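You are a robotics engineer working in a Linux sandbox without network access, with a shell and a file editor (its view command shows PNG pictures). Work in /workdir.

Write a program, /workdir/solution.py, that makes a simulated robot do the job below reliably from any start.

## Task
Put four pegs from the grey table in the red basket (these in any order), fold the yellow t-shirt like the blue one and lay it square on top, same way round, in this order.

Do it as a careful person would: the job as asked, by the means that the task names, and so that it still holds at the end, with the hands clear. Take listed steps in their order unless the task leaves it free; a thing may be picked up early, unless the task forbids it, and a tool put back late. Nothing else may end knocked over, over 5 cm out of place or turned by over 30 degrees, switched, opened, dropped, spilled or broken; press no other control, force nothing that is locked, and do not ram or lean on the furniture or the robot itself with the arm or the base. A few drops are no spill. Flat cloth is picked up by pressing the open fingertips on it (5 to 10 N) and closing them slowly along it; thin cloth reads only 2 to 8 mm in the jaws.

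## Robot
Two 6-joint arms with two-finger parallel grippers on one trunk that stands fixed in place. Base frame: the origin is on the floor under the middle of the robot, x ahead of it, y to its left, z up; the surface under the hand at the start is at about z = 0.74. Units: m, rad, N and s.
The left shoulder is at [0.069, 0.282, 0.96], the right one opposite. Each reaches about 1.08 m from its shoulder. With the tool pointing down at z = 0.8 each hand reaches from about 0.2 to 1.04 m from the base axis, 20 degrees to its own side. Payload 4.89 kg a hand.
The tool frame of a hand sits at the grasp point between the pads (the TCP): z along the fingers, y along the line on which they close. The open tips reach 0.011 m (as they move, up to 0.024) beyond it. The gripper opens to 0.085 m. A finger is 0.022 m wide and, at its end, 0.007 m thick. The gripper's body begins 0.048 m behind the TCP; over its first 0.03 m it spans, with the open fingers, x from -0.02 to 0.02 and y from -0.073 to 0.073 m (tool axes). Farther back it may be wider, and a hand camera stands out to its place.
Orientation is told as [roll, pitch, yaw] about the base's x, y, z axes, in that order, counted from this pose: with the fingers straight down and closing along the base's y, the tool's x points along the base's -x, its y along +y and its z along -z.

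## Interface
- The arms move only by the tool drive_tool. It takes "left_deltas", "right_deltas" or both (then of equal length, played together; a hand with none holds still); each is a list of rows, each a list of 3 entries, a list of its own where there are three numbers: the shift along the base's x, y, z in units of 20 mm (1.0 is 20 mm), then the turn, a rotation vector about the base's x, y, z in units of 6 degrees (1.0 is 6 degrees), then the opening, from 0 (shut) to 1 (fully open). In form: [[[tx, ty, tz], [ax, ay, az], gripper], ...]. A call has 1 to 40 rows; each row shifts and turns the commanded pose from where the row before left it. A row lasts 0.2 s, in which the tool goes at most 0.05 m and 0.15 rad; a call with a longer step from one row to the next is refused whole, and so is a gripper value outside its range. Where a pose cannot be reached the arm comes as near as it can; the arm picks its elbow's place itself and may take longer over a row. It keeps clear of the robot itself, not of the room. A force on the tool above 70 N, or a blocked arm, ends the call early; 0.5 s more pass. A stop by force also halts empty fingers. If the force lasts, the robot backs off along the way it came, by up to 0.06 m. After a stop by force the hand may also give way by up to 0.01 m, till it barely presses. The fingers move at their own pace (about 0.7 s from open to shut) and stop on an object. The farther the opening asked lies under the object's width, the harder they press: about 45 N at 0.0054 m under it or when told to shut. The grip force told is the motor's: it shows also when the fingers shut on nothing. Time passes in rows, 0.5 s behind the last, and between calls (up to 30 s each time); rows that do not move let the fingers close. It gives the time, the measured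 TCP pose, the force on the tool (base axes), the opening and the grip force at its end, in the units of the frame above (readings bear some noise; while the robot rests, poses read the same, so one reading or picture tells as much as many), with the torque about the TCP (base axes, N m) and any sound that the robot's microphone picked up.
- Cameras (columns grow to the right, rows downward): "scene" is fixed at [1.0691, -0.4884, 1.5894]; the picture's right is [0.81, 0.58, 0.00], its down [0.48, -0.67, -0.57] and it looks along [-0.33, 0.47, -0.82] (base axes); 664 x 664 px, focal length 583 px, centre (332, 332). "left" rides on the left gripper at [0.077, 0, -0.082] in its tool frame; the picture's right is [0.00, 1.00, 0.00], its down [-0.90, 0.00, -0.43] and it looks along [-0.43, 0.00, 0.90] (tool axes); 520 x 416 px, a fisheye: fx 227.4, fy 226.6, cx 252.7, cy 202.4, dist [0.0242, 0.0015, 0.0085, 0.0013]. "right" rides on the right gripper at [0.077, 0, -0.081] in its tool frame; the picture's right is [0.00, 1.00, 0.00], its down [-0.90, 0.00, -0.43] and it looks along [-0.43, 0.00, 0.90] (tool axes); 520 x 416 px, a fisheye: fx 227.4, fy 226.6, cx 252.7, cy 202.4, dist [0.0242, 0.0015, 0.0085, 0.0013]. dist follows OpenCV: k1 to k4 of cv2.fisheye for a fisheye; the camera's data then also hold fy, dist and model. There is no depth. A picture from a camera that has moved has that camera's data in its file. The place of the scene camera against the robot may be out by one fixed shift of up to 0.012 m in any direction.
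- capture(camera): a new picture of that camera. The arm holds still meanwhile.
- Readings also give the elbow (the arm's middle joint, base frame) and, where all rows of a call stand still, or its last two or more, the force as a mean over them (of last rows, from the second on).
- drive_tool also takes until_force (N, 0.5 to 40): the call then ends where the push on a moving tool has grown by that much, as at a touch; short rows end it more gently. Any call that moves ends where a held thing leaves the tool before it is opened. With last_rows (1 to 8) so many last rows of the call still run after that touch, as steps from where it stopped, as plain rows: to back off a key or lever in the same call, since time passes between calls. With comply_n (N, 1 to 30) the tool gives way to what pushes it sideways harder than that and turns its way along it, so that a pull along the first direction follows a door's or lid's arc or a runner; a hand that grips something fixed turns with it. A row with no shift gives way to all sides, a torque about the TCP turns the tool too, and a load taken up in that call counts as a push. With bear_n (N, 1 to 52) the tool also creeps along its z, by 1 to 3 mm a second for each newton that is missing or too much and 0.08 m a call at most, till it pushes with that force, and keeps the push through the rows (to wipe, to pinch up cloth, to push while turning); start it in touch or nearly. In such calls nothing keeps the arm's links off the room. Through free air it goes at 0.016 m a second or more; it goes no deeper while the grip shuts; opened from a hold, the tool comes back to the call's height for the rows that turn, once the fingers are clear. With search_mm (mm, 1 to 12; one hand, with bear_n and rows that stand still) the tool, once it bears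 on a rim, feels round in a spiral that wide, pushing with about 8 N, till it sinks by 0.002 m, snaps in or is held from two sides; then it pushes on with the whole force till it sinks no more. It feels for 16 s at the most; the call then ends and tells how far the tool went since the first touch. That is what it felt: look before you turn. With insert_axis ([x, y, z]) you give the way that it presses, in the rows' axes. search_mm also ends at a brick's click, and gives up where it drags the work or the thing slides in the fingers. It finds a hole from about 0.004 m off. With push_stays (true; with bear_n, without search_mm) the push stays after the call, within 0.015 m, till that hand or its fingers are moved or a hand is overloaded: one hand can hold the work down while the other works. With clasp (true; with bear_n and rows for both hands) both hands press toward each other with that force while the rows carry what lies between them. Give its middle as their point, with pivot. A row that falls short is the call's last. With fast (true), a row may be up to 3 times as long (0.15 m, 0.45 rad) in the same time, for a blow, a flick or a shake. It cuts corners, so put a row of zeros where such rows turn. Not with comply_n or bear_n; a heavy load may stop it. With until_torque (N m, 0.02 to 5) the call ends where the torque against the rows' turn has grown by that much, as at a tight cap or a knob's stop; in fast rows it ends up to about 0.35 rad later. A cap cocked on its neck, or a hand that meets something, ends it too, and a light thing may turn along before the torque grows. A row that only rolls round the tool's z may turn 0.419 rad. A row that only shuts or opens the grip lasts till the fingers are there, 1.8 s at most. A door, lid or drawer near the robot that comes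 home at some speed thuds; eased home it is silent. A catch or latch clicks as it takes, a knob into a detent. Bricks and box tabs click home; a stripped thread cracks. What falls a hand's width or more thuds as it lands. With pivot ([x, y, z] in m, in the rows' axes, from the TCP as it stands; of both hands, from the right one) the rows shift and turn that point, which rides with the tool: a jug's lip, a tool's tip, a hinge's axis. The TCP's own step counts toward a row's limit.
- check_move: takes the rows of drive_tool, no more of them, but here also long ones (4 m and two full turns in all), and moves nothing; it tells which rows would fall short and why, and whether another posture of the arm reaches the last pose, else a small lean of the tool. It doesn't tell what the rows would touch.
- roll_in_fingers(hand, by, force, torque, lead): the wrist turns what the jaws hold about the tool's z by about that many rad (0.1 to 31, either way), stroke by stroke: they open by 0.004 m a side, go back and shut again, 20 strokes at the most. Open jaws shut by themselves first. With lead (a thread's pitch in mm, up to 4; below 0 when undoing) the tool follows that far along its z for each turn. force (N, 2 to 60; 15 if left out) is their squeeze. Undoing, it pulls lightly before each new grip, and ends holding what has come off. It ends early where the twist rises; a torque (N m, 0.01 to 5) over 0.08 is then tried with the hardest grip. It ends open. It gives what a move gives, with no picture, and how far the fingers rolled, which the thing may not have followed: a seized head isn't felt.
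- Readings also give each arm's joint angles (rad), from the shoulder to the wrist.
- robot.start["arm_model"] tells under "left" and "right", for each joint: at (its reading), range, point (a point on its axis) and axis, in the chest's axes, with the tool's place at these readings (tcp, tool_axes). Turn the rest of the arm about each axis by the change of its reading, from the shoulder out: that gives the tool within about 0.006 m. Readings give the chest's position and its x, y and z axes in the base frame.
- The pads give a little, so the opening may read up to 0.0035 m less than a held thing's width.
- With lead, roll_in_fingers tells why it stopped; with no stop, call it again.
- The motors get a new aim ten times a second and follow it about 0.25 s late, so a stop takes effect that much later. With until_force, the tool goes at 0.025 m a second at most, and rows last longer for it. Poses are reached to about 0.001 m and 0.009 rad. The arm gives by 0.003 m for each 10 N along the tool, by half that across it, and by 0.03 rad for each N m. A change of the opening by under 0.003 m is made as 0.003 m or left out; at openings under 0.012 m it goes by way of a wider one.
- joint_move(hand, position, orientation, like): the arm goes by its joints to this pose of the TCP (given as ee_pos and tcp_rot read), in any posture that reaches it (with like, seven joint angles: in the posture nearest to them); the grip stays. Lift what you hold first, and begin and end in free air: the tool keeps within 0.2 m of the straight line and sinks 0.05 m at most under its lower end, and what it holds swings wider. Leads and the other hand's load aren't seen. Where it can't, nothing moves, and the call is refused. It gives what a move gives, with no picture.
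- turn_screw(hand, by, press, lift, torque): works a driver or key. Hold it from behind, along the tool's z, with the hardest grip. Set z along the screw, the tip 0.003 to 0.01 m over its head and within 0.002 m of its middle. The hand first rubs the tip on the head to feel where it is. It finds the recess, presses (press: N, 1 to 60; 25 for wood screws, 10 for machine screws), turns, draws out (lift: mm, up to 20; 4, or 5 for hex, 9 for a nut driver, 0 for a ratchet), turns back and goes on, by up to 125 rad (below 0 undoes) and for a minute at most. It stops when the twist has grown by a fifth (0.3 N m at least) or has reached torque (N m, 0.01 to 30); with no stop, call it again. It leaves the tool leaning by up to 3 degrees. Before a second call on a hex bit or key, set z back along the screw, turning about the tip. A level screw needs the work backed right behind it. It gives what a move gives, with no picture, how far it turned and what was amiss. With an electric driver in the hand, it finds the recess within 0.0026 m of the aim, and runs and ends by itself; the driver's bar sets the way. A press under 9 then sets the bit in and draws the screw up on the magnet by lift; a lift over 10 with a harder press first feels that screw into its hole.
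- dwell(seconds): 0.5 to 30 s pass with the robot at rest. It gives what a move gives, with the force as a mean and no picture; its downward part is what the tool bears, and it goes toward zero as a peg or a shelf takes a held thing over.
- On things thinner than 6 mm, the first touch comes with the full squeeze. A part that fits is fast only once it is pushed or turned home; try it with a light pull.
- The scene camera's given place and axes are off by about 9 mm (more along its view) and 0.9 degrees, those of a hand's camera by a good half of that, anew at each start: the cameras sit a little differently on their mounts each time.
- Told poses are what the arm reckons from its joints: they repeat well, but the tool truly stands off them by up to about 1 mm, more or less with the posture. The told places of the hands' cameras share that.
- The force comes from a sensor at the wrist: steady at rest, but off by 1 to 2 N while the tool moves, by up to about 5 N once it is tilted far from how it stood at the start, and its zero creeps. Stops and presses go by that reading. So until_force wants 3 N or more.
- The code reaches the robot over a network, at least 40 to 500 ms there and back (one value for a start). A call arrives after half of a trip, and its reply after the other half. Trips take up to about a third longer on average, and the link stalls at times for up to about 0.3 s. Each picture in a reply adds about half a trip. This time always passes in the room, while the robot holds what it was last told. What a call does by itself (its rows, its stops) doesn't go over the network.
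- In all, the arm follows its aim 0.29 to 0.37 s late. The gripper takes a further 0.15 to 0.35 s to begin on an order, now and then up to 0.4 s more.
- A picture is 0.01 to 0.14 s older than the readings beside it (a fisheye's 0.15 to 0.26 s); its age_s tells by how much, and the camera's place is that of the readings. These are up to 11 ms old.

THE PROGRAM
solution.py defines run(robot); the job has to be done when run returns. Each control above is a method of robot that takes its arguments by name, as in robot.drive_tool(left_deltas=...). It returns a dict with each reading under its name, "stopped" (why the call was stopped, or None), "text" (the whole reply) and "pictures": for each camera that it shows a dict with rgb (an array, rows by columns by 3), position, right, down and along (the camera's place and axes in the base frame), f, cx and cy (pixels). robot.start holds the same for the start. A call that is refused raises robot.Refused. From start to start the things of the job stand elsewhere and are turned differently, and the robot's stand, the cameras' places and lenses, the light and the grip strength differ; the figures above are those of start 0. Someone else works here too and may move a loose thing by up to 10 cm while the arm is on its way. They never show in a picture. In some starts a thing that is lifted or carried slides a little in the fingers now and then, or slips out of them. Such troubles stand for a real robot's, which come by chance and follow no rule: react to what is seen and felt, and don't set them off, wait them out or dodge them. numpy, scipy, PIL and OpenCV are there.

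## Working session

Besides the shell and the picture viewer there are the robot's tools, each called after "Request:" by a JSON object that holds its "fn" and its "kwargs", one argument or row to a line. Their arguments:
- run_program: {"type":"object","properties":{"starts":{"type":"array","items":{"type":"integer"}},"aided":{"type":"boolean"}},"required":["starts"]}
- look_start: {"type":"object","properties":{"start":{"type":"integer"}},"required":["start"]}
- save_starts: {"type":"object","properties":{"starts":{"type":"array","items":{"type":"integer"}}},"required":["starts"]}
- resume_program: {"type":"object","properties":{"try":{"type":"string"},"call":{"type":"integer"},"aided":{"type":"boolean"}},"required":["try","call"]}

Start 0 reads:
clock: 0.0
left_ee_pos: [0.7096, 0.3276, 0.981]
left_tcp_rot: [0.0, 0.0, 0.0]
left_ft_force: [0.0, 0.0, 0.0]
left_wrist_torque: [0.0, 0.0, 0.0]
left_finger_gap: 0.0853
left_grasp_force: 0.0
left_joint angles: [-0.065, 0.414, 0.0, 1.484, 1.899, 1.571, -0.065]
left_elbow: [0.2309, 0.4241, 1.3489]
right_ee_pos: [0.6221, -0.2933, 0.9978]
right_tcp_rot: [0.0, 0.0, 0.0]
right_ft_force: [0.0, 0.0, 0.0]
right_wrist_torque: [0.0, 0.0, 0.0]
right_finger_gap: 0.0853
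right_grasp_force: 0.0
right_joint angles: [-0.012, 0.218, 0.0, 1.703, 1.923, 1.571, -0.012]
right_elbow: [0.152, -0.414, 1.3748]
chest position: [0.0001, 0.0001, 0.9599]
chest axes: [[1.0, 0.0, 0.0], [0.0, 1.0, 0.0], [0.0, 0.0, 1.0]]
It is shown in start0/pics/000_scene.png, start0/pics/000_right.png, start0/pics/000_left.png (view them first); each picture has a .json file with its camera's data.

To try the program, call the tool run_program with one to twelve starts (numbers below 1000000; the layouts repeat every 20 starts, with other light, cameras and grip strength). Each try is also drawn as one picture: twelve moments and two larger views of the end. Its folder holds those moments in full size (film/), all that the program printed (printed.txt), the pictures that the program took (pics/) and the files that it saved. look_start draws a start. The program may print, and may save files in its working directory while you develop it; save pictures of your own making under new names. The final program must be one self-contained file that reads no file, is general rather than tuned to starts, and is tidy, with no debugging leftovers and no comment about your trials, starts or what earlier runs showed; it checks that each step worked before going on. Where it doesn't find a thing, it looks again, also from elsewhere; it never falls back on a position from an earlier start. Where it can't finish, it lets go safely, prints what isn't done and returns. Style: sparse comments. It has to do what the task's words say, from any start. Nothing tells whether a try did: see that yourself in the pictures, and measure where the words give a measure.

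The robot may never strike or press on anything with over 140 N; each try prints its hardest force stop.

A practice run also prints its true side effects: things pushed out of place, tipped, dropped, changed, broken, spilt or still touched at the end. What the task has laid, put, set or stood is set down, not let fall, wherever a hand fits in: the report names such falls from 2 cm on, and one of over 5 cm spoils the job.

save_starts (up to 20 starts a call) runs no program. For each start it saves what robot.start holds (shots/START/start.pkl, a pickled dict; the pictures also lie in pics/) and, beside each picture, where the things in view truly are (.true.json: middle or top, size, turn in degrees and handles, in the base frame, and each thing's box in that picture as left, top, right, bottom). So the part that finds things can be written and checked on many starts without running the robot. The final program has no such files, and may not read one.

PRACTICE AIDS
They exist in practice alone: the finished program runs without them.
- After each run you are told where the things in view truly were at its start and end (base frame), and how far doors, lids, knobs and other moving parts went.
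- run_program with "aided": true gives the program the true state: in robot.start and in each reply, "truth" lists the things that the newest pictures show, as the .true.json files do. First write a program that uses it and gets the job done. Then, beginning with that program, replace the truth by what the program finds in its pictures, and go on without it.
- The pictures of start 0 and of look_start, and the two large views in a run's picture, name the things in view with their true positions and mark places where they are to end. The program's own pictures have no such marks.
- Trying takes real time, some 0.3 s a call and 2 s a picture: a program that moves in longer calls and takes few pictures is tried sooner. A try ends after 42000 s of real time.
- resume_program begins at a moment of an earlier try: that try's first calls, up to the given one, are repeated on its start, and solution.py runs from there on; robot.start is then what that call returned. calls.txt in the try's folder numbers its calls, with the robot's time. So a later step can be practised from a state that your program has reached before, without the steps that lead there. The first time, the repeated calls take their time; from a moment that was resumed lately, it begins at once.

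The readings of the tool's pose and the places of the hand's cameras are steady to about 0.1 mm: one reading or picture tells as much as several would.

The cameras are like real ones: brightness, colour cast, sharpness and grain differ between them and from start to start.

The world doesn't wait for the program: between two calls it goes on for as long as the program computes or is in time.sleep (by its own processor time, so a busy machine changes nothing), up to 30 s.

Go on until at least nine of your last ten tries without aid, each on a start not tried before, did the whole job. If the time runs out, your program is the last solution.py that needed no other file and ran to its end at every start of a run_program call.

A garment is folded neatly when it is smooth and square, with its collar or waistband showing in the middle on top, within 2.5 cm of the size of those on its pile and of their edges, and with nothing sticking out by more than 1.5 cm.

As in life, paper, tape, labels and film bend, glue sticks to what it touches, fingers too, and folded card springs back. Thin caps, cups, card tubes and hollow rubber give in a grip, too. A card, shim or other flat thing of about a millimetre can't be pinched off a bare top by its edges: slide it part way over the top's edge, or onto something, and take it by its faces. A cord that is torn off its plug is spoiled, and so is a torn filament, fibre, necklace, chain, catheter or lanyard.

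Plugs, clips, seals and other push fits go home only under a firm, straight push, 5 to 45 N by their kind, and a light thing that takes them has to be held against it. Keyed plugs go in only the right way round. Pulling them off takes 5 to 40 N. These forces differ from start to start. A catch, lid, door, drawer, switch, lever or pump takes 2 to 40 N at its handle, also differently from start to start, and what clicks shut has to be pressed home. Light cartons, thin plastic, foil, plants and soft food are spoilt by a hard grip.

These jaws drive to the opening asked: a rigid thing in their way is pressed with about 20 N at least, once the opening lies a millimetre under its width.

```bash
cd /workdir; ls -laR . | head -50; cat start0/pics/*.json; nproc; free -g; python3 -c "import cv2, scipy, numpy; print(cv2.__version__, scipy.__version__, numpy.__version__)"; python3 --version
```

```text
.:
total 16
drwxr-xr-x  4 agent agent 4096 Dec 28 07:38 .
drwxr-xr-x 22 root  root  4096 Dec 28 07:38 ..
drwxr-xr-x  2 agent agent 4096 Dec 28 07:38 pics
drwxr-xr-x  3 agent agent 4096 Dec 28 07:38 start0

./pics:
total 8
drwxr-xr-x 2 agent agent 4096 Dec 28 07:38 .
drwxr-xr-x 4 agent agent 4096 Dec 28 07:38 ..

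./start0:
total 12
drwxr-xr-x 3 agent agent 4096 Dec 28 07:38 .
drwxr-xr-x 4 agent agent 4096 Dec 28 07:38 ..
drwxr-xr-x 2 agent agent 4096 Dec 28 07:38 pics

./start0/pics:
total 1232
drwxr-xr-x 2 agent agent   4096 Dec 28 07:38 .
drwxr-xr-x 3 agent agent   4096 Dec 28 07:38 ..
-rw-r--r-- 1 agent agent    268 Jan  1  1970 000_left.json
-rw-r--r-- 1 agent agent 338220 Jan  1  1970 000_left.png
-rw-r--r-- 1 agent agent    271 Jan  1  1970 000_right.json
-rw-r--r-- 1 agent agent 305283 Jan  1  1970 000_right.png
-rw-r--r-- 1 agent agent    196 Jan  1  1970 000_scene.json
-rw-r--r-- 1 agent agent 592309 Jan  1  1970 000_scene.png
{"position": [0.6334, 0.3275, 1.0618], "right": [0.0007, 1.0, 0.0016], "down": [0.903, -0.0013, 0.4295], "along": [0.4295, 0.0012, -0.903], "f": 227.4, "cx": 252.7, "cy": 202.4, "fy": 226.6, "dist": [0.0242, 0.0015, 0.0085, 0.0013], "model": "fisheye", "age_s": 0.217}{"position": [0.5448, -0.2932, 1.0793], "right": [0.0005, 1.0, 0.0015], "down": [0.9028, -0.0011, 0.4301], "along": [0.4301, 0.0012, -0.9028], "f": 227.4, "cx": 252.7, "cy": 202.4, "fy": 226.6, "dist": [0.0242, 0.0015, 0.0085, 0.0013], "model": "fisheye", "age_s": 0.205}{"position": [1.0691, -0.4884, 1.5894], "right": [0.8133, 0.5819, 0.0], "down": [0.4765, -0.666, -0.5739], "along": [-0.334, 0.4668, -0.8189], "f": 582.6, "cx": 332.0, "cy": 332.0, "age_s": 0.017}2
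               total        used        free      shared  buff/cache   available
Mem:               3           0           3           0           0           3
Swap:              0           0           0
4.12.0 1.16.1 2.3.5
Python 3.13.15
```

View /workdir/start0/pics/000_scene.png

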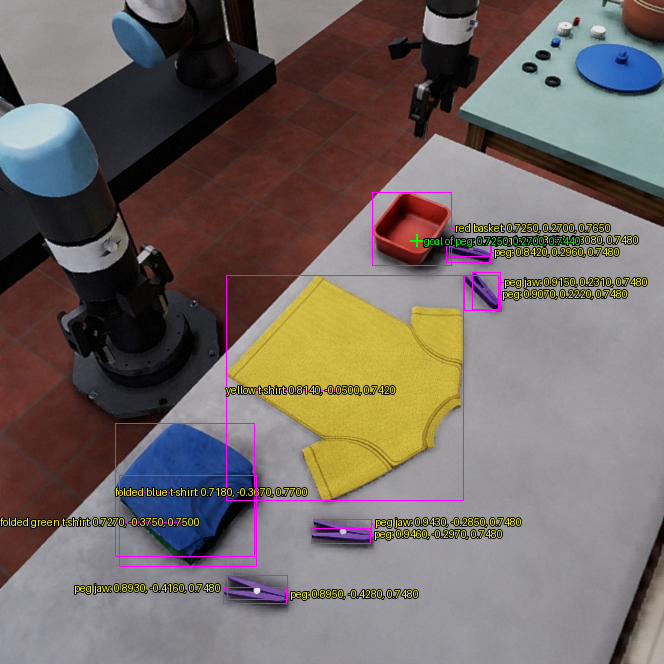

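View /workdir/start0/pics/000_left.png

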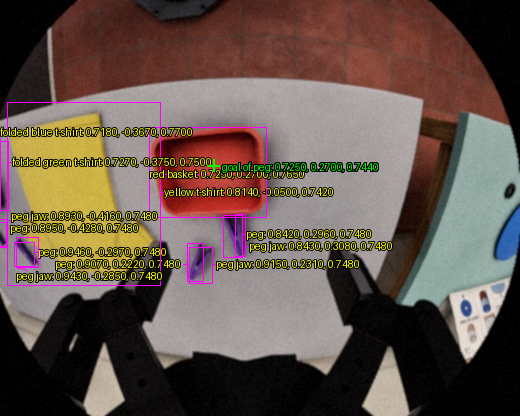

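View /workdir/start0/pics/000_right.png

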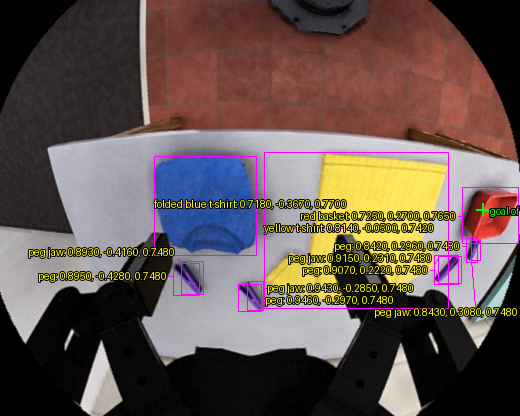

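Request:
{"fn": "save_starts", "kwargs": {
  "starts": [0,1,2,3,4,5,6,7,8,9,10,11,12,13,14,15,16,17,18,19]
}}

```text
shots/0: start.pkl, pics/000_scene.true.json, pics/000_right.true.json, pics/000_left.true.json
shots/1: start.pkl, pics/000_scene.true.json, pics/000_right.true.json, pics/000_left.true.json
shots/2: start.pkl, pics/000_scene.true.json, pics/000_right.true.json, pics/000_left.true.json
shots/3: start.pkl, pics/000_scene.true.json, pics/000_right.true.json, pics/000_left.true.json
shots/4: start.pkl, pics/000_scene.true.json, pics/000_right.true.json, pics/000_left.true.json
shots/5: start.pkl, pics/000_scene.true.json, pics/000_right.true.json, pics/000_left.true.json
shots/6: start.pkl, pics/000_scene.true.json, pics/000_right.true.json, pics/000_left.true.json
shots/7: start.pkl, pics/000_scene.true.json, pics/000_right.true.json, pics/000_left.true.json
shots/8: start.pkl, pics/000_scene.true.json, pics/000_right.true.json, pics/000_left.true.json
shots/9: start.pkl, pics/000_scene.true.json, pics/000_right.true.json, pics/000_left.true.json
shots/10: start.pkl, pics/000_scene.true.json, pics/000_right.true.json, pics/000_left.true.json
shots/11: start.pkl, pics/000_scene.true.json, pics/000_right.true.json, pics/000_left.true.json
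shots/12: start.pkl, pics/000_scene.true.json, pics/000_right.true.json, pics/000_left.true.json
shots/13: start.pkl, pics/000_scene.true.json, pics/000_right.true.json, pics/000_left.true.json
shots/14: start.pkl, pics/000_scene.true.json, pics/000_right.true.json, pics/000_left.true.json
shots/15: start.pkl, pics/000_scene.true.json, pics/000_right.true.json, pics/000_left.true.json
shots/16: start.pkl, pics/000_scene.true.json, pics/000_right.true.json, pics/000_left.true.json
shots/17: start.pkl, pics/000_scene.true.json, pics/000_right.true.json, pics/000_left.true.json
shots/18: start.pkl, pics/000_scene.true.json, pics/000_right.true.json, pics/000_left.true.json
shots/19: start.pkl, pics/000_scene.true.json, pics/000_right.true.json, pics/000_left.true.json
```

```bash
cd /workdir; ls shots/0 shots/0/pics; cat shots/0/pics/000_scene.true.json; python3 -c "
import pickle
d=pickle.load(open('shots/0/start.pkl','rb'))
for k,v in d.items():
    if k=='pictures':
        for c,p in v.items(): print(c,{a:(b if a!='rgb' else b.shape) for a,b in p.items()})
    else: print(k,repr(v))
"
python3 -c "
from PIL import Image
for part in range(0,20,6):
    W=Image.new('RGB',(664*3,664*2))
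    for i in range(part,min(20,part+6)):
        im=Image.open(f'shots/{i}/pics/000_scene.png')
        j=i-part
        W.paste(im,(664*(j%3),664*(j//3)))
    W.save(f'pics/m{part}.png')
"
```

```text
shots/0:
pics
start.pkl

shots/0/pics:
000_left.json
000_left.png
000_left.true.json
000_right.json
000_right.png
000_right.true.json
000_scene.json
000_scene.png
000_scene.true.json
{"time_s": 0.0, "things": [{"name": "peg", "centre": [0.907, 0.222, 0.748], "size": [0.084, 0.011, 0.016], "yaw": -26.0, "tilt": 0, "foot_top_z": [0.74, 0.756], "box": [464, 275, 498, 310]}, {"name": "basket", "top": [0.725, 0.27, 0.744], "size": [0.124, 0.094], "yaw": -86.0}, {"name": "peg", "centre": [0.895, -0.428, 0.748], "size": [0.084, 0.011, 0.016], "yaw": 24.0, "tilt": 0, "foot_top_z": [0.74, 0.756], "box": [223, 587, 286, 603]}, {"name": "peg", "centre": [0.946, -0.297, 0.748], "size": [0.084, 0.011, 0.016], "yaw": 27.0, "tilt": 0, "foot_top_z": [0.74, 0.756], "box": [311, 528, 370, 543]}, {"name": "peg", "centre": [0.842, 0.296, 0.748], "size": [0.084, 0.011, 0.016], "yaw": 11.0, "tilt": 0, "foot_top_z": [0.74, 0.756], "box": [446, 245, 490, 262]}, {"name": "yellow t-shirt", "centre": [0.814, -0.05, 0.742], "corners": [[0.901, 0.159, 0.743], [0.632, 0.084, 0.745], [0.631, -0.185, 0.742], [0.901, -0.259, 0.743]], "top_z": 0.748, "own_corners": [[0.631, -0.185, 0.742], [0.632, 0.084, 0.745], [0.901, 0.159, 0.743], [0.901, -0.259, 0.743]], "lies_open": 1.0, "neck": [0.974, -0.05, 0.742], "box": [226, 275, 463, 500]}, {"name": "red basket", "centre": [0.725, 0.27, 0.765], "size": [0.14, 0.11, 0.05], "yaw": -86.0, "tilt": 0, "foot_top_z": [0.74, 0.79], "box": [372, 192, 451, 265]}, {"name": "folded blue t-shirt", "centre": [0.718, -0.367, 0.77], "size": [0.163, 0.178, 0.02], "yaw": -89.0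, "tilt": 0, "foot_top_z": [0.76, 0.78], "box": [115, 423, 254, 556]}, {"name": "peg jaw", "centre": [0.843, 0.308, 0.748], "moves": "turns", "axis": [0.0, 0.0, 1.0], "pivot": [0.844, 0.302, 0.748], "now": -0.0, "shut_open": [0.0, 17.0], "box": [449, 239, 491, 256]}, {"name": "folded green t-shirt", "centre": [0.727, -0.375, 0.75], "size": [0.163, 0.178, 0.02], "yaw": -91.0, "tilt": 0, "foot_top_z": [0.738, 0.762], "box": [119, 475, 256, 566]}, {"name": "peg jaw", "centre": [0.915, 0.231, 0.748], "moves": "turns", "axis": [0.0, 0.0, 1.0], "pivot": [0.912, 0.226, 0.748], "now": -0.0, "shut_open": [0.0, 17.0], "box": [472, 272, 500, 309]}, {"name": "peg jaw", "centre": [0.893, -0.416, 0.748], "moves": "turns", "axis": [0.0, 0.0, 1.0], "pivot": [0.895, -0.421, 0.748], "now": -0.0, "shut_open": [0.0, 17.0], "box": [227, 575, 287, 599]}, {"name": "peg jaw", "centre": [0.943, -0.285, 0.748], "moves": "turns", "axis": [0.0, 0.0, 1.0], "pivot": [0.946, -0.29, 0.748], "now": -0.0, "shut_open": [0.0, 17.0], "box": [313, 519, 371, 535]}]}stopped None
text 'clock: 0.0\nleft_ee_pos: [0.7096, 0.3276, 0.981]\nleft_tcp_rot: [0.0, 0.0, 0.0]\nleft_ft_force: [0.0, 0.0, 0.0]\nleft_wrist_torque: [0.0, 0.0, 0.0]\nleft_finger_gap: 0.0853\nleft_grasp_force: 0.0\nleft_joint angles: [-0.065, 0.414, 0.0, 1.484, 1.899, 1.571, -0.065]\nleft_elbow: [0.2309, 0.4241, 1.3489]\nright_ee_pos: [0.6221, -0.2933, 0.9978]\nright_tcp_rot: [0.0, 0.0, 0.0]\nright_ft_force: [0.0, 0.0, 0.0]\nright_wrist_torque: [0.0, 0.0, 0.0]\nright_finger_gap: 0.0853\nright_grasp_force: 0.0\nright_joint angles: [-0.012, 0.218, 0.0, 1.703, 1.923, 1.571, -0.012]\nright_elbow: [0.152, -0.414, 1.3748]\nchest position: [0.0001, 0.0001, 0.9599]\nchest axes: [[1.0, 0.0, 0.0], [0.0, 1.0, 0.0], [0.0, 0.0, 1.0]]'
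clock 0.0
left_ee_pos [0.7096, 0.3276, 0.981]
left_tcp_rot [0.0, 0.0, 0.0]
left_ft_force [0.0, 0.0, 0.0]
left_wrist_torque [0.0, 0.0, 0.0]
left_finger_gap 0.0853
left_grasp_force 0.0
left_joint angles [-0.065, 0.414, 0.0, 1.484, 1.899, 1.571, -0.065]
left_elbow [0.2309, 0.4241, 1.3489]
right_ee_pos [0.6221, -0.2933, 0.9978]
right_tcp_rot [0.0, 0.0, 0.0]
right_ft_force [0.0, 0.0, 0.0]
right_wrist_torque [0.0, 0.0, 0.0]
right_finger_gap 0.0853
right_grasp_force 0.0
right_joint angles [-0.012, 0.218, 0.0, 1.703, 1.923, 1.571, -0.012]
right_elbow [0.152, -0.414, 1.3748]
chest position [0.0001, 0.0001, 0.9599]
chest axes [[1.0, 0.0, 0.0], [0.0, 1.0, 0.0], [0.0, 0.0, 1.0]]
scene {'position': array([ 1.0691, -0.4884,  1.5894]), 'right': array([0.8133, 0.5819, 0.    ]), 'down': array([ 0.4765, -0.666 , -0.5739]), 'along': array([-0.334 ,  0.4668, -0.8189]), 'f': 582.6, 'cx': 332.0, 'cy': 332.0, 'age_s': 0.017, 'rgb': (664, 664, 3)}
right {'position': array([ 0.5448, -0.2932,  1.0793]), 'right': array([5.0e-04, 1.0e+00, 1.5e-03]), 'down': array([ 0.9028, -0.0011,  0.4301]), 'along': array([ 0.4301,  0.0012, -0.9028]), 'f': 227.4, 'cx': 252.7, 'cy': 202.4, 'fy': 226.6, 'dist': array([0.0242, 0.0015, 0.0085, 0.0013]), 'model': 'fisheye', 'age_s': 0.205, 'rgb': (416, 520, 3)}
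left {'position': array([0.6334, 0.3275, 1.0618]), 'right': array([7.0e-04, 1.0e+00, 1.6e-03]), 'down': array([ 0.903 , -0.0013,  0.4295]), 'along': array([ 0.4295,  0.0012, -0.903 ]), 'f': 227.4, 'cx': 252.7, 'cy': 202.4, 'fy': 226.6, 'dist': array([0.0242, 0.0015, 0.0085, 0.0013]), 'model': 'fisheye', 'age_s': 0.217, 'rgb': (416, 520, 3)}
arm_model {'left': {'at': [-0.06423, 0.41399, 0.0, 1.48388, 1.89822, 1.57045, -0.0644], 'range': [[-2.96706, 2.96706], [-1.65806, 1.95477], [0.0, 0.0], [0.03491, 2.86234], [-1.15192, 4.76475], [-2.96706, 2.96706], [-3.05433, 3.05433]], 'point': [[0.06, 0.42, 0.0], [0.0689, 0.2823, 0.0], [0.0689, 0.2823, 0.0], [0.2311, 0.424, 0.3891], [0.6015, 0.4478, 0.2631], [0.6097, 0.321, 0.2631], [0.7095, 0.3274, 0.1632]], 'axis': [[0.0, 0.0, -1.0], [-0.0641, 0.9979, 0.0], [0.0, 0.0, 0.0], [-0.0641, 0.9979, 0.0], [0.0641, -0.9979, 0.0], [0.9979, 0.0641, 0.0003], [-0.0004, 0.0003, 1.0]], 'slides': [False, False, False, False, False, False, False], 'tcp': [0.7095, 0.3274, 0.0211], 'tool_axes': [[-1.0, 0.0003, -0.0004], [0.0003, 1.0, -0.0003], [0.0004, -0.0003, -1.0]]}, 'right': {'at': [-0.01309, 0.21869, 0.0, 1.70379, 1.92318, 1.57097, -0.01292], 'range': [[-2.96706, 2.96706], [-1.65806, 1.95477], [0.0, 0.0], [0.03491, 2.86234], [-1.15192, 4.76475], [-2.96706, 2.96706], [-3.05433, 3.05433]], 'point': [[0.06, -0.42, 0.0], [0.0618, -0.282, 0.0], [0.0618, -0.282, 0.0], [0.1523, -0.4142, 0.4149], [0.5203, -0.419, 0.2798], [0.5219, -0.292, 0.2798], [0.622, -0.2934, 0.1799]], 'axis': [[0.0, 0.0, 1.0], [0.013, 0.9999, 0.0], [0.0, 0.0, 0.0], [0.013, 0.9999, 0.0], [-0.013, -0.9999, 0.0], [-0.9999, 0.013, -0.0006], [0.0006, -0.0003, -1.0]], 'slides': [False, False, False, False, False, False, False], 'tcp': [0.6221, -0.2934, 0.0379], 'tool_axes': [[-1.0, 0.0002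, -0.0006], [0.0002, 1.0, -0.0003], [0.0006, -0.0003, -1.0]]}}
```

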